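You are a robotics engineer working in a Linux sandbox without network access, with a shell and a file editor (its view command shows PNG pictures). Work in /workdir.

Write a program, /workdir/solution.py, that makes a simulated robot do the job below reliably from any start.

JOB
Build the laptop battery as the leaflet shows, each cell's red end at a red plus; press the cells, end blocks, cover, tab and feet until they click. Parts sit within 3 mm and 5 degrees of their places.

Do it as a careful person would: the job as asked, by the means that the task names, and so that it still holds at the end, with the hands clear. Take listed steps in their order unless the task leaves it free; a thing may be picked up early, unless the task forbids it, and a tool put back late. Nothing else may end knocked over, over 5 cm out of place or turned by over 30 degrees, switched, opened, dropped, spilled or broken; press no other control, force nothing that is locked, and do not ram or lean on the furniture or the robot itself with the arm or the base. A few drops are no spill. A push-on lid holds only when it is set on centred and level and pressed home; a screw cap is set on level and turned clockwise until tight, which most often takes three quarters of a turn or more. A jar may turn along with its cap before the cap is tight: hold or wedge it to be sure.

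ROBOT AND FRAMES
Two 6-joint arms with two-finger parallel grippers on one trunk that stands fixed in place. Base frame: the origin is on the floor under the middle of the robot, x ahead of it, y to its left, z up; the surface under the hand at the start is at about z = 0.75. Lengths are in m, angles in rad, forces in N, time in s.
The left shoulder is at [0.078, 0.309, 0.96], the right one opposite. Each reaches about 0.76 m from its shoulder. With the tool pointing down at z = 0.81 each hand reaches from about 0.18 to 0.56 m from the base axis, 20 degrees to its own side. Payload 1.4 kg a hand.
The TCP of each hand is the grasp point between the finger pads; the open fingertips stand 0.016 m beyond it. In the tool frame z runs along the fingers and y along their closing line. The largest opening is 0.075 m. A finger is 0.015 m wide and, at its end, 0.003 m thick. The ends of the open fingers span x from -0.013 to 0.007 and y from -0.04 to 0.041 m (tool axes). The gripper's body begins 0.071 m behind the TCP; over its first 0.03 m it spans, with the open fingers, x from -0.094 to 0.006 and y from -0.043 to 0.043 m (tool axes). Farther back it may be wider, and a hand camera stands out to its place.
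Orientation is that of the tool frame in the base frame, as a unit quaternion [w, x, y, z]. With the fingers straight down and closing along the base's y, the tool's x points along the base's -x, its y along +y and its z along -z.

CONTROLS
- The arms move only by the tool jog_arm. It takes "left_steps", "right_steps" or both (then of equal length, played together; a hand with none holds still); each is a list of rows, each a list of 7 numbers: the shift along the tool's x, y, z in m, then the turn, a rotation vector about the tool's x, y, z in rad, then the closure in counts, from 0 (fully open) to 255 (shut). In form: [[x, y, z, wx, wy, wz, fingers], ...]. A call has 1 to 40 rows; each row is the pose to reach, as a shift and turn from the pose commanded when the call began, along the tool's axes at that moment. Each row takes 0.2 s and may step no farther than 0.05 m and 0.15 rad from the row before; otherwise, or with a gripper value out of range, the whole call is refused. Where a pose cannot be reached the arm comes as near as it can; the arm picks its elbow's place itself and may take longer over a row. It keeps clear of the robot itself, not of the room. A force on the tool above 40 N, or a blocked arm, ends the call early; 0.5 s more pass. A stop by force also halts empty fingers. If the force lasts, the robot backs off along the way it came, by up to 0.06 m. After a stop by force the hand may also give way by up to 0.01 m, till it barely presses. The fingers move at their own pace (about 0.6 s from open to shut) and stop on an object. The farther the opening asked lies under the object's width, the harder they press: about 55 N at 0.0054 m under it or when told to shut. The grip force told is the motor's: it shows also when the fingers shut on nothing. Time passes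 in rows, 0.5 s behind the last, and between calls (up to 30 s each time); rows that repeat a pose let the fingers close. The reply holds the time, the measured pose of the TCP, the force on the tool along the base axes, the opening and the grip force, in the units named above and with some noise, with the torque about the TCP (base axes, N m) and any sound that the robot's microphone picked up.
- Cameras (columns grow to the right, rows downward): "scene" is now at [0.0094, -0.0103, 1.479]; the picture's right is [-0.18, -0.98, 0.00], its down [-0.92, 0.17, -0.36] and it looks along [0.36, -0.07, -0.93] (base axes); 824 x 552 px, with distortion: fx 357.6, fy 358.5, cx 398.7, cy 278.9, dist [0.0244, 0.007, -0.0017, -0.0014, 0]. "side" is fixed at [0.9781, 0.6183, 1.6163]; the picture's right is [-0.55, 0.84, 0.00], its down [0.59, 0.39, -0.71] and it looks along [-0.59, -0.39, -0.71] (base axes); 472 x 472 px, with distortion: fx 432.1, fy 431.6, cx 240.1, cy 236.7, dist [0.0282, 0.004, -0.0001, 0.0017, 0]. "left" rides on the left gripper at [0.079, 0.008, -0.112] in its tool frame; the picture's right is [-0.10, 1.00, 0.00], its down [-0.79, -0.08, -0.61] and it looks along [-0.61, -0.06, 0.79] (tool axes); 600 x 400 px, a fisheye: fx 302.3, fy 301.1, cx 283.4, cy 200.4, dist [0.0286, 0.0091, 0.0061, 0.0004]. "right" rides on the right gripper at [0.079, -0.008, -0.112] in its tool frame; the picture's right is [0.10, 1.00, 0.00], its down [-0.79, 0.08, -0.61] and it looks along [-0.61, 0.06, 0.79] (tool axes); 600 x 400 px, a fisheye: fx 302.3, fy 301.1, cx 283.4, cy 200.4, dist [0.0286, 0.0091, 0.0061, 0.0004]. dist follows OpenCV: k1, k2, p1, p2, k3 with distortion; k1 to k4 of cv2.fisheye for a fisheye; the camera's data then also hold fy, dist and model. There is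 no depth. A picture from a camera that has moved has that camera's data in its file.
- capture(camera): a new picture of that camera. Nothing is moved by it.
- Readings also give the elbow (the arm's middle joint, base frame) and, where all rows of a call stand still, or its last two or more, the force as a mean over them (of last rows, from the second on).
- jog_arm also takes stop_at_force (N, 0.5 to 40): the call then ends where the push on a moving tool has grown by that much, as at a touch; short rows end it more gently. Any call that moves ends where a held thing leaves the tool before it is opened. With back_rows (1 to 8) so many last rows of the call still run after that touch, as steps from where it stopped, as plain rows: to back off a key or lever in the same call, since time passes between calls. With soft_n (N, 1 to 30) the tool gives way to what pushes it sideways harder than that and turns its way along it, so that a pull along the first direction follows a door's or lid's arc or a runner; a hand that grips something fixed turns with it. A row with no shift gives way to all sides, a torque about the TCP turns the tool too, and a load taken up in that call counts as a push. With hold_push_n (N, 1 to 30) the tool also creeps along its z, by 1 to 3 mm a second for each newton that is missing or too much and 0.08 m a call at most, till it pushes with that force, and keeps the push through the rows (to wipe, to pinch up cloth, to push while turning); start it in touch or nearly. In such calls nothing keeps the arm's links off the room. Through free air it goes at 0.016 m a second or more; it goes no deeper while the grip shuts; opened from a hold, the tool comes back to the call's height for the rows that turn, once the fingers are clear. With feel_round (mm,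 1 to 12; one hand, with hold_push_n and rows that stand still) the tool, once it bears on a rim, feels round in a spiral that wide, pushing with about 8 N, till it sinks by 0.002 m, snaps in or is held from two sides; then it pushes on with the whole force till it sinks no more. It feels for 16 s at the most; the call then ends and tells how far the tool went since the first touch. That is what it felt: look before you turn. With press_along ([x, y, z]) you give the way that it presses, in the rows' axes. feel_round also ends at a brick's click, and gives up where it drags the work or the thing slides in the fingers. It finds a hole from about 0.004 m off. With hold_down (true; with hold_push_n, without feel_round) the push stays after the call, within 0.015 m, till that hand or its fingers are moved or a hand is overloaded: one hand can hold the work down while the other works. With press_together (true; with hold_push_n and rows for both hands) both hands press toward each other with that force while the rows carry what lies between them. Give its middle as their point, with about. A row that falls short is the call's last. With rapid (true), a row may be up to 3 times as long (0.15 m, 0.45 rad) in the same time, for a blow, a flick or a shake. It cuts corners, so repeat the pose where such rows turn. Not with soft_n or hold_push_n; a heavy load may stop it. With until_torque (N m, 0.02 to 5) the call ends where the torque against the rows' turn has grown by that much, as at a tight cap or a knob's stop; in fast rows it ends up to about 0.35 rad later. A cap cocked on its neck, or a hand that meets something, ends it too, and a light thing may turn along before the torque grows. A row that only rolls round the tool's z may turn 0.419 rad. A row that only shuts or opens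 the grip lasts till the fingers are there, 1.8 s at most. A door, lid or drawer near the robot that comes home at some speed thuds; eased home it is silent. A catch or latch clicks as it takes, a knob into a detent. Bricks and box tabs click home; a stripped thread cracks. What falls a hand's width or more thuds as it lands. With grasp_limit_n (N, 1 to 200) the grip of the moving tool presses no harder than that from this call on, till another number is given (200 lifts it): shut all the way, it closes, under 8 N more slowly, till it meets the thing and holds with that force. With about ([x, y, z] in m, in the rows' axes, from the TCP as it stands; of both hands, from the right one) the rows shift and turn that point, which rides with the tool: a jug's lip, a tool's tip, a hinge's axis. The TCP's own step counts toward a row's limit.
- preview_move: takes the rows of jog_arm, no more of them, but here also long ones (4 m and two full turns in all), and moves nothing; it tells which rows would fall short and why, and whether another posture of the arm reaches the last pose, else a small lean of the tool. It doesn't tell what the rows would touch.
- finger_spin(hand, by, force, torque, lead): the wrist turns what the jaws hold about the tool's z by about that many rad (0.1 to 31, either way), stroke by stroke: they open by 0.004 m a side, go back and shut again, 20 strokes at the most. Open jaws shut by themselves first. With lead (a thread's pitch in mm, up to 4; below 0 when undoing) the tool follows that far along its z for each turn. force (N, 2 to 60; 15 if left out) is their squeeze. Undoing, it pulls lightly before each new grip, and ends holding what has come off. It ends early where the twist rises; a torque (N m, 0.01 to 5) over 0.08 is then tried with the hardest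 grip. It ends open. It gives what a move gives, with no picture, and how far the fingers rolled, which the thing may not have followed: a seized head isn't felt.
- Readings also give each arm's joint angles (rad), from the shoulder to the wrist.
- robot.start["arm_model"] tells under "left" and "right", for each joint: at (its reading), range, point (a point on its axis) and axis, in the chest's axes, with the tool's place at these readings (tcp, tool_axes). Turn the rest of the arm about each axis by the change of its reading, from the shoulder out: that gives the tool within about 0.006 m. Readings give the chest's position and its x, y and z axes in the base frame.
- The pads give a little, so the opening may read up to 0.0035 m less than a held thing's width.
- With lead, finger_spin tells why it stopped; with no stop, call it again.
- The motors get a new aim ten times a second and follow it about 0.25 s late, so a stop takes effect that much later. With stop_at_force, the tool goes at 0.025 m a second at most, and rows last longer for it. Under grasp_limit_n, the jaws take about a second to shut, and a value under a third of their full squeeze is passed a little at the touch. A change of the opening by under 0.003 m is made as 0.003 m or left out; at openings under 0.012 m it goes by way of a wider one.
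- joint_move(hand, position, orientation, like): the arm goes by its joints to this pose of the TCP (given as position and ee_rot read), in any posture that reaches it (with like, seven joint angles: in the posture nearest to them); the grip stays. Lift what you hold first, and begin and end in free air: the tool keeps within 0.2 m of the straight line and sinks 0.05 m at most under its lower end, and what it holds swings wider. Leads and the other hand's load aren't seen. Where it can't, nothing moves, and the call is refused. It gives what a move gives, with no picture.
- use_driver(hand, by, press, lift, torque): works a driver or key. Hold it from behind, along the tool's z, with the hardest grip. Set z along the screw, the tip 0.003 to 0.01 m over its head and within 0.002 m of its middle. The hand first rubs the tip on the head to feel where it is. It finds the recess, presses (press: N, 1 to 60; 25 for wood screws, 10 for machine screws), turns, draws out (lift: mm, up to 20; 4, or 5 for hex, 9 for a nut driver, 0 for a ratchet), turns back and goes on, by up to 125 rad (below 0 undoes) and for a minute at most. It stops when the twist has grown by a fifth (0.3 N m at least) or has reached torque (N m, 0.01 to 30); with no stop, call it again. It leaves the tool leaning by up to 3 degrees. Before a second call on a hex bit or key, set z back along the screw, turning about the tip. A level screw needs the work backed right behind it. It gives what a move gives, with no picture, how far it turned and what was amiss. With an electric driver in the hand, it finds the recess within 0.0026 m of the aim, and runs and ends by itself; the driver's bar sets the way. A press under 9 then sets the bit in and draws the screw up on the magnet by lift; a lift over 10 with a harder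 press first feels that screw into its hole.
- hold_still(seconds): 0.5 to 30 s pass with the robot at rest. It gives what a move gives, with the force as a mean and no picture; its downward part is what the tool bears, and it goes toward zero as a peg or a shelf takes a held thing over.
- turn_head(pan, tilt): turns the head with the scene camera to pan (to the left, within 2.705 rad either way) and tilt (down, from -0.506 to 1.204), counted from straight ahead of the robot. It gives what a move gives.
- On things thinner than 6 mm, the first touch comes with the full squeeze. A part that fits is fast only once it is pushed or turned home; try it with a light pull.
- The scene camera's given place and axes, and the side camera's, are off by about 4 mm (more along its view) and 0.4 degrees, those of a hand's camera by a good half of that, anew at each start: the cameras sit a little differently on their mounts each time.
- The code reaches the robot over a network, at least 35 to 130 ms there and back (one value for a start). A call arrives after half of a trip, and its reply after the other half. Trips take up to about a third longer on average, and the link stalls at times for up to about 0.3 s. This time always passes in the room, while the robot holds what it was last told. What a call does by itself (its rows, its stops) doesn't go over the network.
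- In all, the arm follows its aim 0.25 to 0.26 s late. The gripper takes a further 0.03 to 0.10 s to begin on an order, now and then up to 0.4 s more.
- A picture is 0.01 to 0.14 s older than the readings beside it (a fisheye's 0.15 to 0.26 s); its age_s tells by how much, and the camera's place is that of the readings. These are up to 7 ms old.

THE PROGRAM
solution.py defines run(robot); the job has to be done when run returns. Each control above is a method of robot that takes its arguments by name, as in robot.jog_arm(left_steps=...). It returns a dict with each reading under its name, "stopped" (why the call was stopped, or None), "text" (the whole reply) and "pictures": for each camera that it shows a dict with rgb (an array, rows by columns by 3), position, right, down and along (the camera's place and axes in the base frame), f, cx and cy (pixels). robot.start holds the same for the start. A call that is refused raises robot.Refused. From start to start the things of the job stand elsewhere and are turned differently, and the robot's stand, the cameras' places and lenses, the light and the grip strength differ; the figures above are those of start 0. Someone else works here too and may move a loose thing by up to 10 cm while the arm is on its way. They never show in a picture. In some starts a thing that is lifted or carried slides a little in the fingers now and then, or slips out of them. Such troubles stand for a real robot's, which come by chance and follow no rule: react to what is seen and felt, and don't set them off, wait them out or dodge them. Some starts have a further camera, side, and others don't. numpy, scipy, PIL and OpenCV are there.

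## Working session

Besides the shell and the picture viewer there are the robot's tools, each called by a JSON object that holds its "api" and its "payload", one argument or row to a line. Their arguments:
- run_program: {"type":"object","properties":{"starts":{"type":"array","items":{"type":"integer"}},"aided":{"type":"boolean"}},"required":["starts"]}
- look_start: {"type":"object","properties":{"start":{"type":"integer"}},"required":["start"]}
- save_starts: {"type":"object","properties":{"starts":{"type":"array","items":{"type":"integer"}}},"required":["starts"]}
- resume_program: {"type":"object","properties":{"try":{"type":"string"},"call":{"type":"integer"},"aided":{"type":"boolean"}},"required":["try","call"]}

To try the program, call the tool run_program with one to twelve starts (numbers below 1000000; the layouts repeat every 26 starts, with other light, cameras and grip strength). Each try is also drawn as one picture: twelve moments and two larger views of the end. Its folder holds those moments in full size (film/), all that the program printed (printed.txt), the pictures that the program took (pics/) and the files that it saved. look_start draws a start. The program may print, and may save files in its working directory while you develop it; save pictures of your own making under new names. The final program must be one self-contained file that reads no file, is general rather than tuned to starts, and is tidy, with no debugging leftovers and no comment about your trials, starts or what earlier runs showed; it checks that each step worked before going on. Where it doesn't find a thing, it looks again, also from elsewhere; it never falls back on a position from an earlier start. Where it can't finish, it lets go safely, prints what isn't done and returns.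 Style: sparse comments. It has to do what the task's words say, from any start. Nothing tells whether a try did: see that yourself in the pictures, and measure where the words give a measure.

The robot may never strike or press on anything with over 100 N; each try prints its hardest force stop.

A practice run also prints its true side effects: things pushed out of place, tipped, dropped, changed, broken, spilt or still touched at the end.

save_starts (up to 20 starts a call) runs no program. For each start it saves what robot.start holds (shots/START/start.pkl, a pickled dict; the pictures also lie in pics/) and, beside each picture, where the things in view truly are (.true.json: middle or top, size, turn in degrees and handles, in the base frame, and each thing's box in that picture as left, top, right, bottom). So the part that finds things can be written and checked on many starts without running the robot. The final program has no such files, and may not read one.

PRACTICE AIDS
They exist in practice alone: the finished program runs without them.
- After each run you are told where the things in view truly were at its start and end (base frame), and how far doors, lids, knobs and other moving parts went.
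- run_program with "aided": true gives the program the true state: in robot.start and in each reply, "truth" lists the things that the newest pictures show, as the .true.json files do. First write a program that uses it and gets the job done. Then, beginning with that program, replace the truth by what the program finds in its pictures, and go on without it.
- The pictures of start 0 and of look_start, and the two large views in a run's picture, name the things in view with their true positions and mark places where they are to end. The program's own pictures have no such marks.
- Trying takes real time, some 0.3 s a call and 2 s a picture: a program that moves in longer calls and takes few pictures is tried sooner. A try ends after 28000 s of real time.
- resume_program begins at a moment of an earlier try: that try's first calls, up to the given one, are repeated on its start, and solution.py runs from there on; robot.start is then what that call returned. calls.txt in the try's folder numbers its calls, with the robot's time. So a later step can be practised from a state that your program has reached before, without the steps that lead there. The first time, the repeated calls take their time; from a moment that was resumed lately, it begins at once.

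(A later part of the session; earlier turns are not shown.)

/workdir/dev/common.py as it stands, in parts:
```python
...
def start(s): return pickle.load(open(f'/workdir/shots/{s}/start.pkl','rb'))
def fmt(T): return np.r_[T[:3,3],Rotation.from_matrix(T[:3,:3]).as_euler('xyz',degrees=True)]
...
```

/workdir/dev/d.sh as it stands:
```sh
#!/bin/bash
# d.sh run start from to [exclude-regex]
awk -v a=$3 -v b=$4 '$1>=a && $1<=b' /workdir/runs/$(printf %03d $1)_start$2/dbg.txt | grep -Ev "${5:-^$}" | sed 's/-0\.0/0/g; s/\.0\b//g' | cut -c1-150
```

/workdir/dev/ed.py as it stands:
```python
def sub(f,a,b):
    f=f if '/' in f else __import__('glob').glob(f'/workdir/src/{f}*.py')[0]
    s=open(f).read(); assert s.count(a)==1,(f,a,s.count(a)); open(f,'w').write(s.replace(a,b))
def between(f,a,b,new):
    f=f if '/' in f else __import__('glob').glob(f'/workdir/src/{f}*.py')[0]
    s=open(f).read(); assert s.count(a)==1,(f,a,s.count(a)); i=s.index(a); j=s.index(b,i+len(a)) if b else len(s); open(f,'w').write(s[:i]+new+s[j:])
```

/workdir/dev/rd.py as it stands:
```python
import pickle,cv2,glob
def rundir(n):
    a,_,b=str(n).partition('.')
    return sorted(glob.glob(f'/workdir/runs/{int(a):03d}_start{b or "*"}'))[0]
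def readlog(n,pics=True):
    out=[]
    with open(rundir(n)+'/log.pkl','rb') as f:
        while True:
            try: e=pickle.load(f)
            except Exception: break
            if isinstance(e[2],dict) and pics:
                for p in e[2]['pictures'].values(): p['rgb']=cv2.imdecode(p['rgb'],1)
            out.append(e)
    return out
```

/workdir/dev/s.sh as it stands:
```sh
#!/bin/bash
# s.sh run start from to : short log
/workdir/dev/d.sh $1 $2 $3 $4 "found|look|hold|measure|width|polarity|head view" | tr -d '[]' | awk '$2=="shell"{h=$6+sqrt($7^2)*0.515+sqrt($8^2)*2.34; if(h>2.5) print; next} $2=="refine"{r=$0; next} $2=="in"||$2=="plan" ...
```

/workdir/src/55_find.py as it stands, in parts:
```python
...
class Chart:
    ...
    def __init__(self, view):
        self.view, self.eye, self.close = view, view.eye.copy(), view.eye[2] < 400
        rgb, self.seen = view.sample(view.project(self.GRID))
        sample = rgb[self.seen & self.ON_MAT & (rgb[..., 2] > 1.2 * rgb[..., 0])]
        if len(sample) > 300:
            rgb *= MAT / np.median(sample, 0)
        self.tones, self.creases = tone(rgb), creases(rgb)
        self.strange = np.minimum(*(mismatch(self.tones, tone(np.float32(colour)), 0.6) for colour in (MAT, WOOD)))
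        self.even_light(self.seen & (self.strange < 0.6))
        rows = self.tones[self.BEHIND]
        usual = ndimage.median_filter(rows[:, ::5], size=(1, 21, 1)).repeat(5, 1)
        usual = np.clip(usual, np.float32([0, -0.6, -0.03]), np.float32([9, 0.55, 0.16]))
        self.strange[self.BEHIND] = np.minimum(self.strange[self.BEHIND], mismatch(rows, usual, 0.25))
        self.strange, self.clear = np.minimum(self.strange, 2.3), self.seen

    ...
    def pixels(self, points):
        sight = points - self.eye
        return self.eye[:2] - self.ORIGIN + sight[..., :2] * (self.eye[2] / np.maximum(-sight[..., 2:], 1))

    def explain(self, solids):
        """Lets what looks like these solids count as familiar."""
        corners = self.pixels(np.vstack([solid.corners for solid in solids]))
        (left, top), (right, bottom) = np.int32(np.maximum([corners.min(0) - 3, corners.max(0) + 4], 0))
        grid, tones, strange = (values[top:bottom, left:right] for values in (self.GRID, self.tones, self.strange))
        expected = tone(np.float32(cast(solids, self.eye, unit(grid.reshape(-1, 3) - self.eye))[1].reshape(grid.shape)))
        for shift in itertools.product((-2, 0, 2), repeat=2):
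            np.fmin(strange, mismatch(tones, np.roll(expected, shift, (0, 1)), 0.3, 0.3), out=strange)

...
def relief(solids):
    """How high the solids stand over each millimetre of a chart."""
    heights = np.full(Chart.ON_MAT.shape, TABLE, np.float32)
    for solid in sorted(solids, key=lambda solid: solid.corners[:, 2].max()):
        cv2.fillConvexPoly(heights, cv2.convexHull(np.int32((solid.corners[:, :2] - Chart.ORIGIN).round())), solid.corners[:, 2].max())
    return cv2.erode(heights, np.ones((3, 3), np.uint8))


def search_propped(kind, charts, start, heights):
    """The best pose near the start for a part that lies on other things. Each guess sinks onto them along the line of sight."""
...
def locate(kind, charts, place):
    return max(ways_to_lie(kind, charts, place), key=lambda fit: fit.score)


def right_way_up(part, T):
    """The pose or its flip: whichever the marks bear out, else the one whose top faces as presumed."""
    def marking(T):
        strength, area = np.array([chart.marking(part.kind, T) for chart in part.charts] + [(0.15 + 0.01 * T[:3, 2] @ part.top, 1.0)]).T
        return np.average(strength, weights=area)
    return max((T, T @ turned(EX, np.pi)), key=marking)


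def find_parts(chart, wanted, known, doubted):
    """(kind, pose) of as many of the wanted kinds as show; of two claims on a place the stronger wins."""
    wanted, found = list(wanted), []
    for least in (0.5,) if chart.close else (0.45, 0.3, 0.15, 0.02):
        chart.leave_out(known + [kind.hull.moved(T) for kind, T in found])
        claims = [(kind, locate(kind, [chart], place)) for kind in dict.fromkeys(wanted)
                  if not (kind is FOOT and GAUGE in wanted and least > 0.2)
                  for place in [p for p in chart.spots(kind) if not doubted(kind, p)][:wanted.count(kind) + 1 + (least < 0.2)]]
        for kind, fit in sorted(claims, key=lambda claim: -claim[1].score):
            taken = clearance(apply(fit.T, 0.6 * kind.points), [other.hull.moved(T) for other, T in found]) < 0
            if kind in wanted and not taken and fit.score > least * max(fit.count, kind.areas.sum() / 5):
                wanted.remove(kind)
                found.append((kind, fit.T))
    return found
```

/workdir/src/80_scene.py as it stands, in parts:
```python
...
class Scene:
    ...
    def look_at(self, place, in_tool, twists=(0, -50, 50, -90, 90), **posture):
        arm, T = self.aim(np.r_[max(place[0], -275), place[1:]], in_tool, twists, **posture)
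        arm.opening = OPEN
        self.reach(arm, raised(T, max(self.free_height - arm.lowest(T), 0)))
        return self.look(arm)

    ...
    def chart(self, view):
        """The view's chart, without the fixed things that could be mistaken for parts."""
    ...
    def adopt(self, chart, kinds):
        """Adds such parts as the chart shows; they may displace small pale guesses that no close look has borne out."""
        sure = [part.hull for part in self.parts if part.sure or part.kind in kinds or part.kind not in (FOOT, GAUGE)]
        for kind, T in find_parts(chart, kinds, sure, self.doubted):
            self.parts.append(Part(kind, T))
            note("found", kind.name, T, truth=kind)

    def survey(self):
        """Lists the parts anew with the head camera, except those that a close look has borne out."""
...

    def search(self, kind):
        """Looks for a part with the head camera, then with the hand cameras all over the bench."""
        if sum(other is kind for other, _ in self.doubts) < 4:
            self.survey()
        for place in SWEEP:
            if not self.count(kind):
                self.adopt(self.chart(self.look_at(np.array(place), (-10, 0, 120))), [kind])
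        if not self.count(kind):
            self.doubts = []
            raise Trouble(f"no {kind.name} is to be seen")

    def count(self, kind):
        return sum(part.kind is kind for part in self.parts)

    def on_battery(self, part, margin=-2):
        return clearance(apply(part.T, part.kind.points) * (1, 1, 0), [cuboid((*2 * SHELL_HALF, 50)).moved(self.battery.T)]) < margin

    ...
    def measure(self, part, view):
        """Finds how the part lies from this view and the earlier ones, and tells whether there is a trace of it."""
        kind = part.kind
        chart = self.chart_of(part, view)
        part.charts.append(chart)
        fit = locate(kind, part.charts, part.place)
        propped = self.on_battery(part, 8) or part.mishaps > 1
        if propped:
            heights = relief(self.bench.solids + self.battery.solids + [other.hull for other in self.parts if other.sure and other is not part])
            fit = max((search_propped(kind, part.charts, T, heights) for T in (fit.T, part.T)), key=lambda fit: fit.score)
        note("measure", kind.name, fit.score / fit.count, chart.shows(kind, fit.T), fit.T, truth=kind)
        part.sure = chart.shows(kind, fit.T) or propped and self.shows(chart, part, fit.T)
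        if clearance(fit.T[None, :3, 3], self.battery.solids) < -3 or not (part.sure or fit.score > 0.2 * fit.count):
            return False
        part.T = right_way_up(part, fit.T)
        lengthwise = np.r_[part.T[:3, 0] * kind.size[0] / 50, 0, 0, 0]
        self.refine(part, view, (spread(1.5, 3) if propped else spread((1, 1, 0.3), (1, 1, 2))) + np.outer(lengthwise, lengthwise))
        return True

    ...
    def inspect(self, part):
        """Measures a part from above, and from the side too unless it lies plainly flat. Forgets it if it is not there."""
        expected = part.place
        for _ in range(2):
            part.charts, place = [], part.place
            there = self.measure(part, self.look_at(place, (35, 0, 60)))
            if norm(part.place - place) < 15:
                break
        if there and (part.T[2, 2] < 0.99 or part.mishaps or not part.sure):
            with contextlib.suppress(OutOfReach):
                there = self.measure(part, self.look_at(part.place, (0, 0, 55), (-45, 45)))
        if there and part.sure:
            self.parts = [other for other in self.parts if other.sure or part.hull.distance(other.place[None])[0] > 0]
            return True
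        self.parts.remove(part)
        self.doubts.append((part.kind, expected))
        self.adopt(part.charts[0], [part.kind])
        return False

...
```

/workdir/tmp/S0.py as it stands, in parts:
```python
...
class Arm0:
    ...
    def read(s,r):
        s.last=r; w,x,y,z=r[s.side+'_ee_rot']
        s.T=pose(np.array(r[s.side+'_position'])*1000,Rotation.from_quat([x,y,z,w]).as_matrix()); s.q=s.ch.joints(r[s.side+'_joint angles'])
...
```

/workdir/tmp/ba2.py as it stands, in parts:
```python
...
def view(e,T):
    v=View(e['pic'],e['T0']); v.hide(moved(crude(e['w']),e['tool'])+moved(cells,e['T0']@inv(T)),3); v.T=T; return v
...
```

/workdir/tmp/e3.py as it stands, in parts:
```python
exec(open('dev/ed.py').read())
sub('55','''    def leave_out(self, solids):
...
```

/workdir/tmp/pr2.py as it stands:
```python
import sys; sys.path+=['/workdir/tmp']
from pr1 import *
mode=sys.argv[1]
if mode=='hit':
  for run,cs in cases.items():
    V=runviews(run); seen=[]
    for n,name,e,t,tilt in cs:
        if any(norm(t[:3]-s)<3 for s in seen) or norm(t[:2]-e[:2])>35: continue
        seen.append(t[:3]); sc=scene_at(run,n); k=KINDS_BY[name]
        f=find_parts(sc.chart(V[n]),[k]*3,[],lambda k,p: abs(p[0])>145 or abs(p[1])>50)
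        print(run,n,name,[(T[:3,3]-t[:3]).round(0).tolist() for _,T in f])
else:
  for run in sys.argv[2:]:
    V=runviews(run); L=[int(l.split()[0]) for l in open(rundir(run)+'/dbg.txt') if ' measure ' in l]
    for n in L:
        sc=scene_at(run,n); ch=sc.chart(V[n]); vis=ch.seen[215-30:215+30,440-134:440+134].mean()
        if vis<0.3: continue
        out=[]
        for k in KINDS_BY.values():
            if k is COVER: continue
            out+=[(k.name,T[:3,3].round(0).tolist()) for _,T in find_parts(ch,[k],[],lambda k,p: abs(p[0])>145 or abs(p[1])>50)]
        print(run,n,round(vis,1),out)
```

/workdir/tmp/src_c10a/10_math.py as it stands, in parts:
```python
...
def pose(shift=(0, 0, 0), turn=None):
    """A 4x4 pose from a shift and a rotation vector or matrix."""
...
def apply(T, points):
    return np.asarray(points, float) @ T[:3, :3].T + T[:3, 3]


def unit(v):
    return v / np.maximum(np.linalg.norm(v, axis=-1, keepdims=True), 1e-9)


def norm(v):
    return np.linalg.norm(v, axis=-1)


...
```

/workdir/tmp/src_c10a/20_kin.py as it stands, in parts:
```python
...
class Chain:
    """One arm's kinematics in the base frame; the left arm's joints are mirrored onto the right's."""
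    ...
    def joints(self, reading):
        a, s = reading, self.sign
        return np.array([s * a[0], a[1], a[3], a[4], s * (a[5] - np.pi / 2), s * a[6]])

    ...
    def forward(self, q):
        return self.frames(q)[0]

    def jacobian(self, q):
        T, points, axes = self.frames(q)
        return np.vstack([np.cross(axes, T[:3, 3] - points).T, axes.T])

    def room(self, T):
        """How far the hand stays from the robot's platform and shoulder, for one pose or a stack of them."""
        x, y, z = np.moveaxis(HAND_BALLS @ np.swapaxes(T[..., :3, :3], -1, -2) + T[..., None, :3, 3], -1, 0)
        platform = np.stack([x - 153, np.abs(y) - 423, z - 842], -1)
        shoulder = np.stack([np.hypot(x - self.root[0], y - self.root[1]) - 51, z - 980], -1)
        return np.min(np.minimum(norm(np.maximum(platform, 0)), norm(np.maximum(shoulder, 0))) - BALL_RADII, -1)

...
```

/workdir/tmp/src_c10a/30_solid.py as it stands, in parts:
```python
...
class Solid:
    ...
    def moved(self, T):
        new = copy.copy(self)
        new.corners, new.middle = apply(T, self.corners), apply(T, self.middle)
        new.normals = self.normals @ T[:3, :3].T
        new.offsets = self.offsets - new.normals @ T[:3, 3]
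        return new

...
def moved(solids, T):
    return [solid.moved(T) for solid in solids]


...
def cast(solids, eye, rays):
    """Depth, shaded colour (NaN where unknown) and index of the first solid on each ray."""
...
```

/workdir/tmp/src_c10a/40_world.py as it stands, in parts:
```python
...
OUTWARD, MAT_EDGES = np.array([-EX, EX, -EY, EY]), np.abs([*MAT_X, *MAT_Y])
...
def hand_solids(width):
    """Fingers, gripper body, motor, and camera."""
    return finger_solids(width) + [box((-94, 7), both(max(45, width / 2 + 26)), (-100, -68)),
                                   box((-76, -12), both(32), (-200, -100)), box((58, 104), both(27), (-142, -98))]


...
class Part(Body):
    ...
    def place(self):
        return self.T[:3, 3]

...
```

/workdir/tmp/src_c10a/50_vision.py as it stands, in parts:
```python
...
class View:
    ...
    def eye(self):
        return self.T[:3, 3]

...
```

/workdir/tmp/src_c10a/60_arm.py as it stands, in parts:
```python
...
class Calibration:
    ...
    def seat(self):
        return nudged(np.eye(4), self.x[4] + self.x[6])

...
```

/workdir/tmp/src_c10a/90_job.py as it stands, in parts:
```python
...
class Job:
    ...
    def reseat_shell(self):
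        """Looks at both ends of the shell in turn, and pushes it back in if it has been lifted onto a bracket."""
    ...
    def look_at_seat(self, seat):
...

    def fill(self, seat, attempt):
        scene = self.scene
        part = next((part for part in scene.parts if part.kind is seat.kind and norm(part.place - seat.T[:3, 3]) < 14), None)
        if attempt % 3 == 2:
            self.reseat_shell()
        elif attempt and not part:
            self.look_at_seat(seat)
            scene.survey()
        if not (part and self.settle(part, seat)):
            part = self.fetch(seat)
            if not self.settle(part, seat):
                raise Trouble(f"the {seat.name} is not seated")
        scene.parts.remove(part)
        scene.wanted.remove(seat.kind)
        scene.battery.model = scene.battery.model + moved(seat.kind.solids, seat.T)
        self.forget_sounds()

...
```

View /workdir/tmp/o1.png

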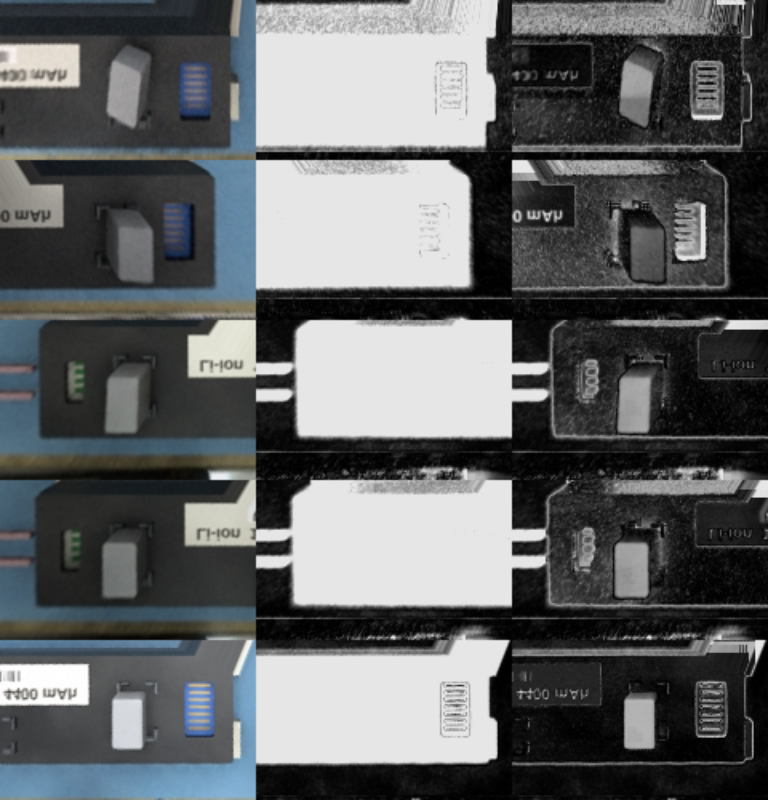

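```bash
cd /workdir && cat > tmp/e4.py <<'EOF'
exec(open('dev/ed.py').read())
sub('55','self.view, self.eye, self.close = view, view.eye.copy(), view.eye[2] < 400','self.view, self.eye, self.close, self.familiar = view, view.eye.copy(), view.eye[2] < 400, []')
sub('55','''        corners = self.pixels(np.vstack([solid.corners for solid in solids]))
''','''        self.familiar, corners = solids, self.pixels(np.vstack([solid.corners for solid in solids]))
''')
sub('55','''def right_way_up(part, T):''','''def claim(kind, chart, place):
    """The pose of a part that shows at the place: on the bench, or on a familiar thing in the line of sight."""
    fit, sight = locate(kind, [chart], place), unit(place - chart.eye)
    depth = cast(chart.familiar, chart.eye, sight[None])[0][0]
    if np.isinf(depth):
        return fit
    return search_propped(kind, [chart], pose(chart.eye + depth * sight, fit.T[:3, :3]), relief(chart.familiar))


def right_way_up(part, T):''')
sub('55','claims = [(kind, locate(kind, [chart], place)) for','claims = [(kind, claim(kind, chart, place)) for')
sub('55','key=lambda claim: -claim[1].score','key=lambda item: -item[1].score')
sub('80','if there and (part.T[2, 2] < 0.99 or part.mishaps or not part.sure):','if there and (part.T[2, 2] < 0.99 or part.mishaps or not part.sure or self.by_battery(part)):')
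sub('80','def on_battery(self, part, margin=-2):','def by_battery(self, part):')
sub('80','.moved(self.battery.T)]) < margin','.moved(self.battery.T)]) < 8')
sub('80','self.on_battery(part, 8)','self.by_battery(part)')
EOF
python3 tmp/e4.py; python3 -u tmp/pr2.py hit 2>&1 | cut -c1-100 | sed 's/\.0//g' | paste - - - ; python3 -u tmp/pr2.py fp 29.33 29.56 29.43 29.39 29.71 | grep -v '\[\]'
```

```text
23.1 160 cell [[1, 2, -1]]	23.1 206 cell [[-2, 2, -3]]	23.1 254 cell [[-1, -1, 1]]
23.1 306 cell [[-1, -1, 2]]	24.12 258 board [[1, -1, 7]]	24.3 205 cell [[1, 0, -0]]
24.3 254 cell [[2, 0, -2]]	24.3 270 cell [[2, 2, -4], [57, 12, -2]]	25.2 244 cell [[1, 2, -4]]
25.2 443 tab [[1, 0, 2]]	25.4 280 cell [[0, 1, -1]]	25.4 775 foot [[-1, 2, -1]]
26.11 184 cell [[2, 2, -1]]	26.18 275 cell [[-1, -1, 1]]	26.18 349 cell [[1, 0, -1]]
26.2 125 cell [[0, 1, -1]]	26.23 484 foot []	26.23 503 foot []
28.13 135 cell [[1, 2, -4]]	28.15 273 cell [[1, 1, -2]]	28.16 117 cell [[-0, 2, -5]]
28.16 224 cell [[1, -0, -4]]	28.16 316 cell [[1, 2, -3]]	28.21 141 cell [[-0, 2, -3]]
28.21 305 cell [[-1, -1, 2]]	28.30 160 block [[-0, 0, 0]]	28.30 312 cell [[0, 1, -3]]
28.9 256 cell [[-2, 2, -3]]	28.9 422 cell [[-1, 0, 1]]	28.9 636 cell [[-2, -13, 4]]
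29.32 522 foot [[0, -0, -1]]	29.35 497 foot [[-1, -1, -2]]	29.35 601 foot [[-1, 0, -0]]
29.35 730 foot [[-0, 1, 1]]	29.50 453 foot [[-0, 0, -3]]	31.36 244 foot [[-0, -0, -2]]
31.36 403 foot [[-1, 0, -0]]		
29.56 22 0.7 [('foot', [31.0, -69.0, -1.0])]
29.56 65 0.6 [('cell', [-173.0, 20.0, 7.0])]
29.56 85 0.6 [('foot', [9.0, -77.0, 4.0])]
29.56 246 0.3 [('foot', [23.0, -74.0, 2.0])]
29.56 535 0.7 [('foot', [12.0, 17.0, 35.0])]
29.71 291 0.7 [('foot', [86.0, -71.0, 2.0])]
29.71 444 0.4 [('cell', [-196.0, -51.0, 12.0])]
29.71 446 1.0 [('foot', [74.0, -73.0, 1.0])]
```

```bash
cd /workdir && cat > tmp/e5.py <<'EOF'
exec(open('dev/ed.py').read())
sub('80','''    def search(self, kind):
''','''    def scan(self, place, kind):
        """Looks for one more part of the kind with a hand camera, from high above the place."""
        self.adopt(self.chart(self.look_at(np.array(place), (-10, 0, 120))), [kind])

    def search(self, kind):
''')
sub('80','self.adopt(self.chart(self.look_at(np.array(place), (-10, 0, 120))), [kind])\n        if not self.count(kind):\n            self.doubts','self.scan(place, kind)\n        if not self.count(kind):\n            self.doubts')
between('90','    def fill(self, seat, attempt):','        if not (part and','''    def part_at(self, seat):
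        return next((part for part in self.scene.parts if part.kind is seat.kind and norm(part.place - seat.T[:3, 3]) < 14), None)

    def fill(self, seat, attempt):
        scene = self.scene
        if attempt % 3 == 2:
            self.reseat_shell()
        elif attempt:
            self.look_at_seat(seat)
        if attempt and not self.part_at(seat):
            scene.survey()
            scene.scan((0, 0, 0), seat.kind)
        part = self.part_at(seat)
''')
EOF
python3 tmp/e5.py; cat src/20_kin.py | sed -n 1,70p; dev/s.sh 29 42 380 460 | tail -22; cat dev/calls.py
```

```text
# ---------------------------------------------------------------- kinematics

UPPER_ARM, FOREARM, FOREARM_BEND, WRIST_LINK = 264.0, np.hypot(60, 245), np.arctan2(60, 245), 74.0
WRIST_TO_TCP = np.array([44.0, 0, 166.2])
HAND_BALLS, BALL_RADII = np.array([(-41, 0, -62), (-24, 0, -16), (88, 0, -117)]), np.array([82, 63, 26])
JOINT_LOW = np.array([-2.5, -1.535, 0.30, -1.535, -1.535, -2.059])
JOINT_HIGH = np.array([2.5, 2.059, 3.054, 1.535, 1.535, 2.059])


class Chain:
    """One arm's kinematics in the base frame; the left arm's joints are mirrored onto the right's."""

    def __init__(self, side):
        self.sign = 1 if side == "right" else -1
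        self.root = np.array([60.0, -300.0 * self.sign, 960.0])

    def joints(self, reading):
        a, s = reading, self.sign
        return np.array([s * a[0], a[1], a[3], a[4], s * (a[5] - np.pi / 2), s * a[6]])

    def frames(self, q):
        links = (self.root, (20, 0, 0), (0, 0, UPPER_ARM), (-60, 0, 245), (0, 0, WRIST_LINK), (0, 0, 0))
        T, points, axes = np.eye(4), [], []
        for link, axis, angle in zip(links, (EZ, EY, EY, EY, EX, EZ), q):
            T = T @ pose(link, axis * angle)
            points.append(T[:3, 3])
            axes.append(T[:3, :3] @ axis)
        return T @ pose(WRIST_TO_TCP), np.array(points), np.array(axes)

    def forward(self, q):
        return self.frames(q)[0]

    def jacobian(self, q):
        T, points, axes = self.frames(q)
        return np.vstack([np.cross(axes, T[:3, 3] - points).T, axes.T])

    def room(self, T):
        """How far the hand stays from the robot's platform and shoulder, for one pose or a stack of them."""
        x, y, z = np.moveaxis(HAND_BALLS @ np.swapaxes(T[..., :3, :3], -1, -2) + T[..., None, :3, 3], -1, 0)
        platform = np.stack([x - 153, np.abs(y) - 423, z - 842], -1)
        shoulder = np.stack([np.hypot(x - self.root[0], y - self.root[1]) - 51, z - 980], -1)
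        return np.min(np.minimum(norm(np.maximum(platform, 0)), norm(np.maximum(shoulder, 0))) - BALL_RADII, -1)

    def inverse(self, T):
        """Joint angles for one pose or a stack of them; NaN where the arm is too short."""
        R = T[..., :3, :3]
        wrist = T[..., :3, 3] - R @ WRIST_TO_TCP - self.root
        q1 = np.arctan2(wrist[..., 1], wrist[..., 0])
        c, s = np.cos(q1)[..., None], np.sin(q1)[..., None]
        ahead, aside = c * R[..., 0, :] + s * R[..., 1, :], c * R[..., 1, :] - s * R[..., 0, :]
        pitch = np.arctan2(ahead[..., 2], R[..., 2, 2]) % (2 * np.pi)
        out = np.hypot(wrist[..., 0], wrist[..., 1]) - 20 - WRIST_LINK * np.sin(pitch)
        up = wrist[..., 2] - WRIST_LINK * np.cos(pitch)
        cosine = (out ** 2 + up ** 2 - UPPER_ARM ** 2 - FOREARM ** 2) / (2 * UPPER_ARM * FOREARM)
        bend = np.arccos(np.where(np.abs(cosine) <= 1, cosine, np.nan))
        q2 = np.arctan2(out, up) - np.arctan2(FOREARM * np.sin(bend), UPPER_ARM + FOREARM * np.cos(bend))
        q3 = bend + FOREARM_BEND
        q5 = -np.arcsin(np.clip(aside[..., 2], -1, 1))
        return np.stack([q1, q2, q3, pitch - q2 - q3, q5, np.arctan2(aside[..., 0], aside[..., 1])], -1)


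385 read -0.2 0.5 -0.1 -0.2 -0.4 0 
386 eased in 1 1 0.2 0.1 0.1 -0.2 -0.6 -0.1  -82.4 0.2 31 0.2 0.6 179.8 TRUE -83.3 0.6 31 y0 t0
391 refine foot 0.91/78 -83.1 0.5 29.8 2.4 3.8 -179.1 TRUE -83.3 0.6 31 y0 t0
391 in seat 0 0.2 0.3 -2.3 -3.9 0.9 
393 touch 1.5 1.1 2.3 0 -0.3 0 -85 2 51.7 180 12 -37.2 
394 press 14 0.5 -0.2 -0.6 -0.1 -0.3 0 snap' 
395 ===== right foot 
414 refine foot 0.51/84 180.8 83.8 -2.1 -84 -89.8 -23.7 TRUE 179.9 85.1 -2 y-128 t90
414 plan right 12.66 False 177.5 73.4 9.5 179.7 32 -107.8 > 260.5 -60.5 19.6 180 32 -150 
418 landed -2.4 -1.3 0.2 0 0.2 0.2 
420 landed 1 -0.3 -0.3 -0.2 0.3 -0.1 
428 set down -0.7 -1 0 -0.4 0.1 0 
436 refine foot 0.66/107 269.5 -55 7.9 -130.3 -89.4 -20.9 TRUE 268.7 -53.4 8 y-90 t90
436 plan right 5.85 False 280.6 -49 19.5 179.4 -42.4 -150.8 > 261.7 -59.8 21 -180 38.6 -150 
440 landed 0 -1.9 0.5 -0.6 0 -0.2 
448 set down -0.5 -2.3 -0.3 -0.4 0 0.1 
454 refine foot 0.55/93 268.3 -58.7 5.4 0.7 0 -148.8 TRUE 268.5 -57.6 5 y30 t0
454 plan right 0.00 True 268.2 -58.6 19.2 180 -0.7 -58.8 > 81.7 0 44.8 -180 0 -90.1 
458 landed -1.1 -0.7 -0.3 0.2 0.2 0.5 
# usage: calls.py run a b   -> short list of calls
import sys; sys.path+=['/workdir/dev']
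from rd import readlog
import numpy as np
L=readlog(sys.argv[1],False)
for n in range(int(sys.argv[2]),min(len(L),int(sys.argv[3])+1)):
    name,kw,r=L[n]
    if isinstance(r,str) or 'time_s' not in r: print(n,name,r if isinstance(r,str) else ''); continue
    side='left' if 'left_steps' in kw or kw.get('hand')=='left' or kw.get('camera')=='left' else 'right'
    rows=kw.get(side+'_steps',[])
    print(n,name[:7],side[0],len(rows),'t',r['time_s'],'p',(np.array(r[side+'_position'])*1000).round(1),'F',r[side+'_ft_force'],'w',round(r[side+'_grip_width']*1000,1),'g',r[side+'_gripper_force'],r['stopped'] or '',*[l for l in r['text'].splitlines() if l.startswith('heard') or 'reach' in l])
```

```bash
cd /workdir && dev/s.sh 29 42 470 900 | sed -n '/===== tab/,$p' | head -32; 
```

```text
483 ===== tab 
485 refine tab 0.66/92 370.9 -149.3 -5.1 -0.1 0.1 -155.7 TRUE 370.4 -147.3 -5 y25 t0
485 plan right 10.81 False 366.7 -140 9.2 -179.9 -35.9 -65.8 > 275.1 -106.2 19.3 -180 -36 -120 
489 landed -0.2 -1.5 6.8 -0.6 0 0.2 
491 landed 0.3 1.1 6.4 -0.6 0.3 0.7 
493 landed 0 0.3 6.6 -0.4 -0.1 0.1 
495 landed 0.1 -0.7 7 -0.7 -0.2 0 
496 TROUBLE something is in the way of the right hand 
505 TROUBLE a place is out of reach 
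511 TROUBLE a place is out of reach 
519 TROUBLE a place is out of reach 
527 TROUBLE a place is out of reach 
533 TROUBLE a place is out of reach 
541 TROUBLE a place is out of reach 
549 TROUBLE a place is out of reach 
555 TROUBLE a place is out of reach 
563 TROUBLE a place is out of reach 
```

```bash
cd /workdir && python3 dev/calls.py 29.42 484 496; dev/d.sh 29 42 483 490; cat > tmp/t1.py <<'EOF'
exec(open('/workdir/dev/common.py').read())
L=readlog('29.42',False); ch=Chain('right')
for n in (487,489,491,493):
    r=L[n][2]; q=ch.joints(r['right_joint angles']); T=ch.forward(q); print(n,q,T[:3,3],ch.room(T),r['right_ft_force'],r['right_torque'])
    F=np.array(r['right_ft_force']); M=np.array(r['right_torque']); print('  joint torques',ch.jacobian(q).T@np.r_[F/1000,M])
print(T.round(2))
for s in hand_solids(24)[4:]:
    c=apply(T,s.corners); print(c[c[:,2].argmin()])
print(L[489][2]['text'])
EOF
python3 tmp/t1.py; ls runs/029_start42/film | head -20
```

```text
484 jog_arm r 15 t 907.9 p [ 226.6 -381.4  825.4] F [3.6, 1.2, -0.7] w 74.5 g 0.0 
485 capture 
486 jog_arm r 10 t 912.2 p [ 199.2 -388.6  820.9] F [-4.6, -1.1, 1.4] w 36.3 g 0.1 
487 jog_arm r 8 t 914.4 p [ 199.2 -387.6  786.3] F [-0.4, -1.2, 2.4] w 36.3 g 0.1 
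488 capture 
489 jog_arm r 8 t 917.0 p [ 197.3 -387.5  771.3] F [-1.7, -0.4, 9.4] w 36.2 g 0.0 
490 jog_arm r 3 t 918.1 p [ 196.9 -387.8  784.4] F [2.5, -0.8, -3.5] w 36.3 g 0.1 
491 jog_arm r 7 t 920.1 p [ 199.7 -388.4  770.9] F [-3.4, -2.1, 9.5] w 36.3 g 0.1 
492 jog_arm r 3 t 921.2 p [ 200.3 -388.1  783.5] F [2.2, -2.3, -2.5] w 36.3 g 0.1 
493 jog_arm r 7 t 923.2 p [ 198.5 -388.8  771. ] F [0.0, 0.3, 10.6] w 36.2 g 0.0 
494 jog_arm r 3 t 924.4 p [ 199.4 -388.8  783.7] F [2.8, 0.5, -3.9] w 36.3 g 0.2 
495 jog_arm r 7 t 926.3 p [ 197.5 -388.9  771.4] F [-1.0, 0.9, 11.1] w 36.2 g 0.0 
496 jog_arm r 3 t 927.5 p [ 198.4 -389.2  784.5] F [2.5, 1.3, -3.4] w 36.3 g 0.0 
483 ===== tab 
485 look r 0.61/324 0.66/18 [-0.3 -0.2 0 0 0 0] 
485 measure tab 1.14 True [370.7 -149.3 -5 0 0 -155.4] TRUE [370.4 -147.3 -5] y25 t0
485 refine tab 0.66/92 True [370.9 -149.3 -5.1 -0.1 0.1 -155.7] TRUE [370.4 -147.3 -5] y25 t0
485 plan right 10.81 False take [366.7 -140 9.2 -179.9 -35.9 -65.8] leave [275.1 -106.2 19.3 -180 -36 -120] 
488 look r 0.73/44 0.00/0 [-0.3 0.9 -0.2 0.1 0 0] 
488 refine tab 0.32/82 True [371.1 -149 -5.1 -0.2 0.1 -155.5] TRUE [370.4 -147.3 -5] y25 t0
489 landed [-0.2 -1.5 6.8 -0.6 0 0.2] 
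487 [-0.21  0.65  2.17  0.9   0.26 -0.36] [ 199.31 -387.73  786.24] 11.357488863786216 [-0.4, -1.2, 2.4] [0.09, 0.07, 0.03]
  joint torques [-0.17 -0.21  0.2   0.5   0.26 -0.13]
489 [-0.2   0.7   2.17  0.85  0.26 -0.38] [ 197.66 -387.73  771.35] 9.594362095975669 [-1.7, -0.4, 9.4] [0.38, -0.84, -0.27]
  joint torques [-0.47 -1.69  0.23  1.04 -0.08  0.12]
491 [-0.2   0.71  2.16  0.85  0.26 -0.38] [ 199.72 -388.44  770.84] 11.613579697268847 [-3.4, -2.1, 9.5] [0.48, -0.78, -0.04]
  joint torques [-0.63 -1.4   0.81  1.35  0.25 -0.18]
493 [-0.21  0.7   2.16  0.85  0.26 -0.37] [ 199.13 -388.62  771.15] 11.137134094229253 [0.0, 0.3, 10.6] [0.51, -0.8, -0.14]
  joint torques [-0.1  -2.09 -0.26  1.04 -0.17 -0.05]
[[  -0.79   -0.24   -0.57  199.13]
 [  -0.19    0.97   -0.14 -388.62]
 [   0.59   -0.     -0.81  771.15]
 [   0.      0.      0.      1.  ]]
[ 301.22 -317.46  770.78]
[ 308.44 -329.05  807.25]
[ 203.2  -359.75  884.49]
time_s: 917.0
left_position: [0.1983, 0.4305, 0.9602]
left_ee_rot: [-0.002, 0.003, 1.0, 0.003]
left_ft_force: [-1.9, -1.3, -1.8]
left_mean force: [-2.39, -1.39, -1.17]
left_torque: [0.05, 0.03, -0.03]
left_grip_width: 0.075
left_gripper_force: 0.1
left_joint angles: [-0.614, -0.182, 0.0, 2.068, 1.253, 1.578, -0.62]
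left_elbow: [0.0371, 0.2839, 1.2199]
right_position: [0.1973, -0.3875, 0.7713]
right_ee_rot: [-0.309, -0.119, 0.943, -0.037]
right_ft_force: [-1.7, -0.4, 9.4]
right_mean force: [-2.33, -0.37, 9.77]
right_torque: [0.38, -0.84, -0.27]
right_grip_width: 0.0362
right_gripper_force: 0.0
right_joint angles: [-0.204, 0.703, 0.0, 2.169, 0.853, 1.829, -0.375]
right_elbow: [0.2468, -0.339, 1.1611]
right joints allow a turn about the tool's z of: [2.269, -1.571]
chest position: [0.0001, 0.0001, 0.96]
chest axes: [[1.0, 0.0, 0.0001], [0.0, 1.0, -0.0001], [-0.0001, 0.0001, 1.0]]
head pan, tilt: [0.0, 1.051]
00_0s.png
01_46s.png
02_106s.png
03_157s.png
04_223s.png
05_311s.png
06_477s.png
07_662s.png
08_793s.png
09_933s.png
10_1010s.png
11_1063s.png
```

```bash
cd /workdir && cat > solution.py <<'EOF'
import cv2, numpy as np
def run(robot):
    ims=[]
    robot.turn_head(pan=-0.9,tilt=1.1)
    for cam in ("right","scene","side"):
        try: cv2.imwrite(cam+'_x.png',robot.capture(camera=cam)["pictures"][cam]["rgb"][...,::-1])
        except Exception as e: print(cam,e)
    r=robot.jog_arm(right_steps=[[0,0,0,0,0,0,60]]*3); print(r['right_position'],r['right_ft_force'],r['right_grip_width'])
    r=robot.jog_arm(right_steps=[[0,0,0,0,0,0,255]]*3); print(r['right_position'],r['right_ft_force'],r['right_grip_width'])
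    cv2.imwrite('right_y.png',robot.capture(camera='right')["pictures"]['right']["rgb"][...,::-1])
    raise SystemExit
EOF
head -5 runs/029_start42/calls.txt; grep -n "917.0" runs/029_start42/calls.txt | cut -c1-100
```

```text
1 1.5 s joint_move
2 3.2 s joint_move
3 4.3 s turn_head
4 4.4 s capture
5 16.5 s joint_move
489:489 917.0 s jog_arm
```

{"api": "resume_program", "payload": {
  "try": "029_start42",
  "call": 489
}}

```text
start 42: the program ran to its end; ended at 923 s after 7 calls; force stops 0; side effects: pack release is still touched; picture: runs/032_start42/film.png
truly, at the start (base frame, m): red protection board middle [0.336, -0.251, 0.769], turned 55.0 degrees; yellow thermal cutout middle [0.446, -0.278, 0.765], turned 131.0 degrees; green round cell middle [0.334, 0.232, 0.769], turned -15.0 degrees; green round cell middle [0.355, 0.142, 0.769], turned 78.0 degrees; green round cell middle [0.398, 0.227, 0.769], turned -86.0 degrees; green round cell middle [0.44, 0.137, 0.769], turned 95.0 degrees; green round cell middle [0.489, 0.213, 0.769], turned -102.0 degrees; green round cell middle [0.505, 0.126, 0.769], turned 106.0 degrees; blue contact block middle [0.449, -0.19, 0.767], turned 143.0 degrees; white charge gauge middle [0.277, -0.237, 0.767], turned -111.0 degrees; black battery cover middle [0.318, -0.036, 0.768], turned -102.0 degrees; orange release tab middle [0.193, -0.388, 0.755], turned -77.0 degrees; grey battery foot middle [0.46, -0.25, 0.758], turned 130.0 degrees; grey battery foot middle [0.258, -0.384, 0.755], turned -107.0 degrees; battery mat board middle [0.375, -0.048, 0.758], turned -102.0 degrees; grey battery shell middle [0.414, -0.056, 0.768], turned -102.0 degrees
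truly, at the end (base frame, m): red protection board middle [0.421, -0.027, 0.772], turned 79.0 degrees; yellow thermal cutout middle [0.4, -0.123, 0.772], turned -102.0 degrees; green round cell middle [0.446, 0.008, 0.772], turned -103.0 degrees; green round cell middle [0.412, 0.015, 0.772], turned -102.0 degrees; green round cell middle [0.431, -0.06, 0.772], turned -103.0 degrees; green round cell middle [0.398, -0.053, 0.772], turned -102.0 degrees; green round cell middle [0.417, -0.127, 0.772], turned -103.0 degrees; green round cell middle [0.383, -0.12, 0.772], turned -103.0 degrees; blue contact block middle [0.391, -0.169, 0.773], turned -102.0 degrees; white charge gauge middle [0.438, 0.057, 0.773], turned -101.0 degrees; black battery cover middle [0.415, -0.056, 0.779], turned -102.0 degrees; orange release tab middle [0.193, -0.389, 0.755], turned -77.0 degrees; grey battery foot middle [0.398, -0.136, 0.79], turned -103.0 degrees; grey battery foot middle [0.431, 0.024, 0.79], turned -102.0 degrees; copper heat sink middle [0.529, -0.318, 0.766], turned -104.0 degrees; fan wheel middle [0.514, -0.367, 0.766], turned to -0.0 degrees (shut 0.0, open 360.0)
truly, parts that move: f five key slides from 0 (shut) to 2 (open) mm: -0 at the start, -0 to -0 on the way, -0 at the end; f four key slides from 0 (shut) to 2 (open) mm: -0 at the start, -0 to -0 on the way, -0 at the end; fan wheel turns from 0 (shut) to 360 (open) degrees: -0 at the start, -0 to -0 on the way, -0 at the end; f one key slides from 0 (shut) to 2 (open) mm: -0 at the start, -0 to -0 on the way, -0 at the end; f two key slides from 0 (shut) to 2 (open) mm: -0 at the start, -0 to -0 on the way, -0 at the end; num key slides from 0 (shut) to 2 (open) mm: -0 at the start, -0 to -0 on the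 way, -0 at the end; scr key slides from 0 (shut) to 2 (open) mm: -0 at the start, -0 to -0 on the way, -0 at the end; prt key slides from 0 (shut) to 2 (open) mm: -0 at the start, -0 to -0 on the way, -0 at the end
[0.1973, -0.3884, 0.772] [-0.8, -0.6, 0.5] 0.0571
[0.1974, -0.3882, 0.772] [0.5, -0.4, 1.3] 0.0249
```

```bash
cd /workdir && ls runs/032_start42; python3 - <<'EOF'
import cv2,numpy as np,os
d='/workdir/runs/032_start42/'
a=cv2.imread(d+'right_x.png'); b=cv2.imread(d+'scene_x.png')
A=cv2.resize(a[60:330,130:470],None,fx=2,fy=2,interpolation=cv2.INTER_CUBIC); B=cv2.resize(b[120:330,280:560],(720,540),interpolation=cv2.INTER_CUBIC)
cv2.imwrite('/workdir/tmp/o1.png',(255*(np.hstack([A,B])/255)**.7).astype(np.uint8))
EOF
```

```text
calls.txt
film
film.png
pics
printed.txt
right_x.png
right_y.png
scene_x.png
side_x.png
solution.py
```

View /workdir/tmp/o1.png

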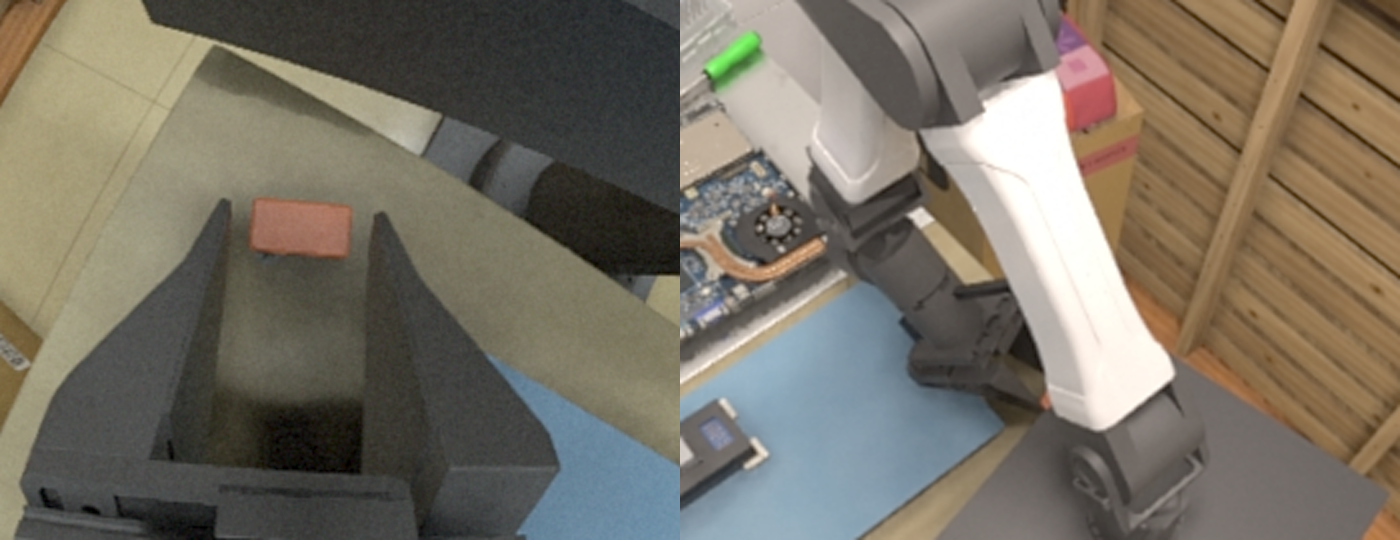

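```bash
cd /workdir && cat > solution.py <<'EOF'
import cv2, numpy as np
from scipy.spatial.transform import Rotation
def run(robot):
    w,x,y,z=robot.start['right_ee_rot']; R=Rotation.from_quat([x,y,z,w]).as_matrix()
    def mv(d,c,tag=None):
        s=R.T@np.array(d)/1000
        r=robot.jog_arm(right_steps=[[*(s*min(k/6,1)).tolist(),0,0,0,c] for k in range(1,10)])
        if tag: print(tag,r['right_position'],r['right_mean force'],r['right_torque'],r['stopped'],[l for l in r['text'].splitlines() if 'reach' in l or 'short' in l])
    mv((0,0,25),130)
    for d,c in (((0,0,0),40),((25,0,0),255),((0,-28,0),255),((25,-28,0),255),((50,-40,0),255)):
        mv(d,c); mv((0,0,-25),c,str(d)); mv((0,0,-8),c,'   more'); mv((0,0,33),c); mv(-np.array(d),c)
EOF
```

```text
(no output)
```

{"api": "resume_program", "payload": {
  "try": "029_start42",
  "call": 489
}}

```text
start 42: the program ran to its end; ended at 979 s after 26 calls; force stops 0; side effects: none; picture: runs/033_start42/film.png
truly, at the start (base frame, m): red protection board middle [0.336, -0.251, 0.769], turned 55.0 degrees; yellow thermal cutout middle [0.446, -0.278, 0.765], turned 131.0 degrees; green round cell middle [0.334, 0.232, 0.769], turned -15.0 degrees; green round cell middle [0.355, 0.142, 0.769], turned 78.0 degrees; green round cell middle [0.398, 0.227, 0.769], turned -86.0 degrees; green round cell middle [0.44, 0.137, 0.769], turned 95.0 degrees; green round cell middle [0.489, 0.213, 0.769], turned -102.0 degrees; green round cell middle [0.505, 0.126, 0.769], turned 106.0 degrees; blue contact block middle [0.449, -0.19, 0.767], turned 143.0 degrees; white charge gauge middle [0.277, -0.237, 0.767], turned -111.0 degrees; black battery cover middle [0.318, -0.036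, 0.768], turned -102.0 degrees; orange release tab middle [0.193, -0.388, 0.755], turned -77.0 degrees; grey battery foot middle [0.46, -0.25, 0.758], turned 130.0 degrees; grey battery foot middle [0.258, -0.384, 0.755], turned -107.0 degrees; battery mat board middle [0.375, -0.048, 0.758], turned -102.0 degrees; grey battery shell middle [0.414, -0.056, 0.768], turned -102.0 degrees
truly, at the end (base frame, m): green round cell middle [0.417, -0.127, 0.772], turned -103.0 degrees; blue contact block middle [0.391, -0.169, 0.773], turned -102.0 degrees; white charge gauge middle [0.438, 0.057, 0.773], turned -101.0 degrees; black battery cover middle [0.415, -0.056, 0.779], turned -102.0 degrees; orange release tab middle [0.193, -0.388, 0.755], turned -77.0 degrees; grey battery foot middle [0.398, -0.136, 0.79], turned -103.0 degrees; grey battery foot middle [0.431, 0.024, 0.79], turned -102.0 degrees; copper heat sink middle [0.529, -0.318, 0.766], turned -104.0 degrees; fan wheel middle [0.514, -0.367, 0.766], turned to -0.0 degrees (shut 0.0, open 360.0); black cooling fan middle [0.523, -0.367, 0.766], turned -104.0 degrees; battery leaflet middle [0.533, 0.517, 0.883], turned -82.0 degrees; green processor middle [0.545, -0.31, 0.766], turned -104.0 degrees; battery mat board middle [0.375, -0.048, 0.758], turned -102.0 degrees; grey battery shell middle [0.415, -0.056, 0.768], turned -102.0 degrees; opened laptop middle [0.611, -0.26, 0.762], turned -104.0 degrees
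truly, parts that move: fan wheel turns from 0 (shut) to 360 (open) degrees: -0 at the start, -0 to -0 on the way, -0 at the end
(0, 0, 0) [0.1958, -0.3874, 0.7718] [-2.83, -0.45, 9.2] [0.43, -0.75, -0.26] None []
   more [0.1963, -0.3882, 0.7717] [-1.06, -1.68, 15.69] [0.86, -1.43, -0.5] None []
(25, 0, 0) [0.2176, -0.3891, 0.7725] [-4.24, -0.26, 8.13] [0.21, -0.65, -0.01] None []
   more [0.2181, -0.3892, 0.7736] [-3.19, -0.38, 13.32] [0.42, -1.19, -0.02] None []
(0, -28, 0) [0.1946, -0.4131, 0.7661] [-2.09, 2.23, 4.16] [0.06, -0.1, -0.1] None []
   more [0.1947, -0.4131, 0.7656] [-0.38, 1.81, 8.51] [0.05, -0.08, -0.03] None []
(25, -28, 0) [0.2188, -0.4129, 0.7715] [-3.42, 1.36, 7.05] [0.23, -0.57, -0.17] None []
   more [0.2193, -0.414, 0.7721] [-3.04, 1.02, 12.29] [0.49, -1.06, -0.14] None []
(50, -40, 0) [0.244, -0.4239, 0.7659] [-3.61, 1.87, 3.08] [0.04, -0.08, -0.08] None []
   more [0.2441, -0.424, 0.7655] [-3.01, 2.2, 6.63] [0.02, -0.07, -0.07] None []
```

```bash
cd /workdir && cat > tmp/t2.py <<'EOF'
exec(open('/workdir/dev/common.py').read())
import re
def P(s):
    v=np.array(s.split(),float); return pose(v[:3],Rotation.from_euler('xyz',v[3:],degrees=True).as_matrix())
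rows=[]
for f in sorted(glob.glob('runs/0[23]*/dbg.txt')):
    take=None
    for l in open(f):
        m=re.match(r'(\d+) plan (\w+) \S+ (\w+) take \[(.*?)\] leave \[(.*?)\]',l)
        if m: take,leave,side=P(m[4]),P(m[5]),m[2]; first=True
        m=re.match(r'(\d+) (landed|set down) \[(.*?)\]',l)
        if m and take is not None and (first or m[2]!='landed'):
            first=False; T=take if m[2]=='landed' else leave; z=float(m[3].split()[2]); hs=[]
            for y in (-30,30):
                p=apply(T,np.array([-98,y,-53.])); hs.append(p[2]-(0 if np.all(p@OUTWARD.T<MAT_EDGES) else -10))
            if min(hs)<7: rows.append((min(hs),f[6:16],m[1],side[0],m[2],np.round(hs,1),z,round(fmt(T)[4])))
for r in sorted(rows,key=lambda r:r[0]): print(*r[1:])
EOF
python3 tmp/t2.py
```

```text
28_start16 543 r landed [-5.5 -5. ] 3.3 -46
29_start42 489 r landed [ 4.7 -5.4] 6.8 -36
25_start0/ 278 r landed [-5.4 -4.9] 1.0 -46
25_start14 71 r set down [-3.4 -3.4] 0.3 -40
29_start35 534 l set down [-3.4 -3.4] 2.2 -40
28_start5/ 344 l set down [-2.4  7.6] 0.2 -40
29_start35 333 r landed [-0.2  0.1] -0.7 -38
26_start2/ 437 r set down [ 0.9 10.9] -1.3 -39
29_start35 758 r landed [ 1.8 12. ] -1.1 -38
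29_start42 440 r landed [2.3 2.8] 0.5 -42
29_start35 557 r set down [6.6 6.6] -0.5 -40
```

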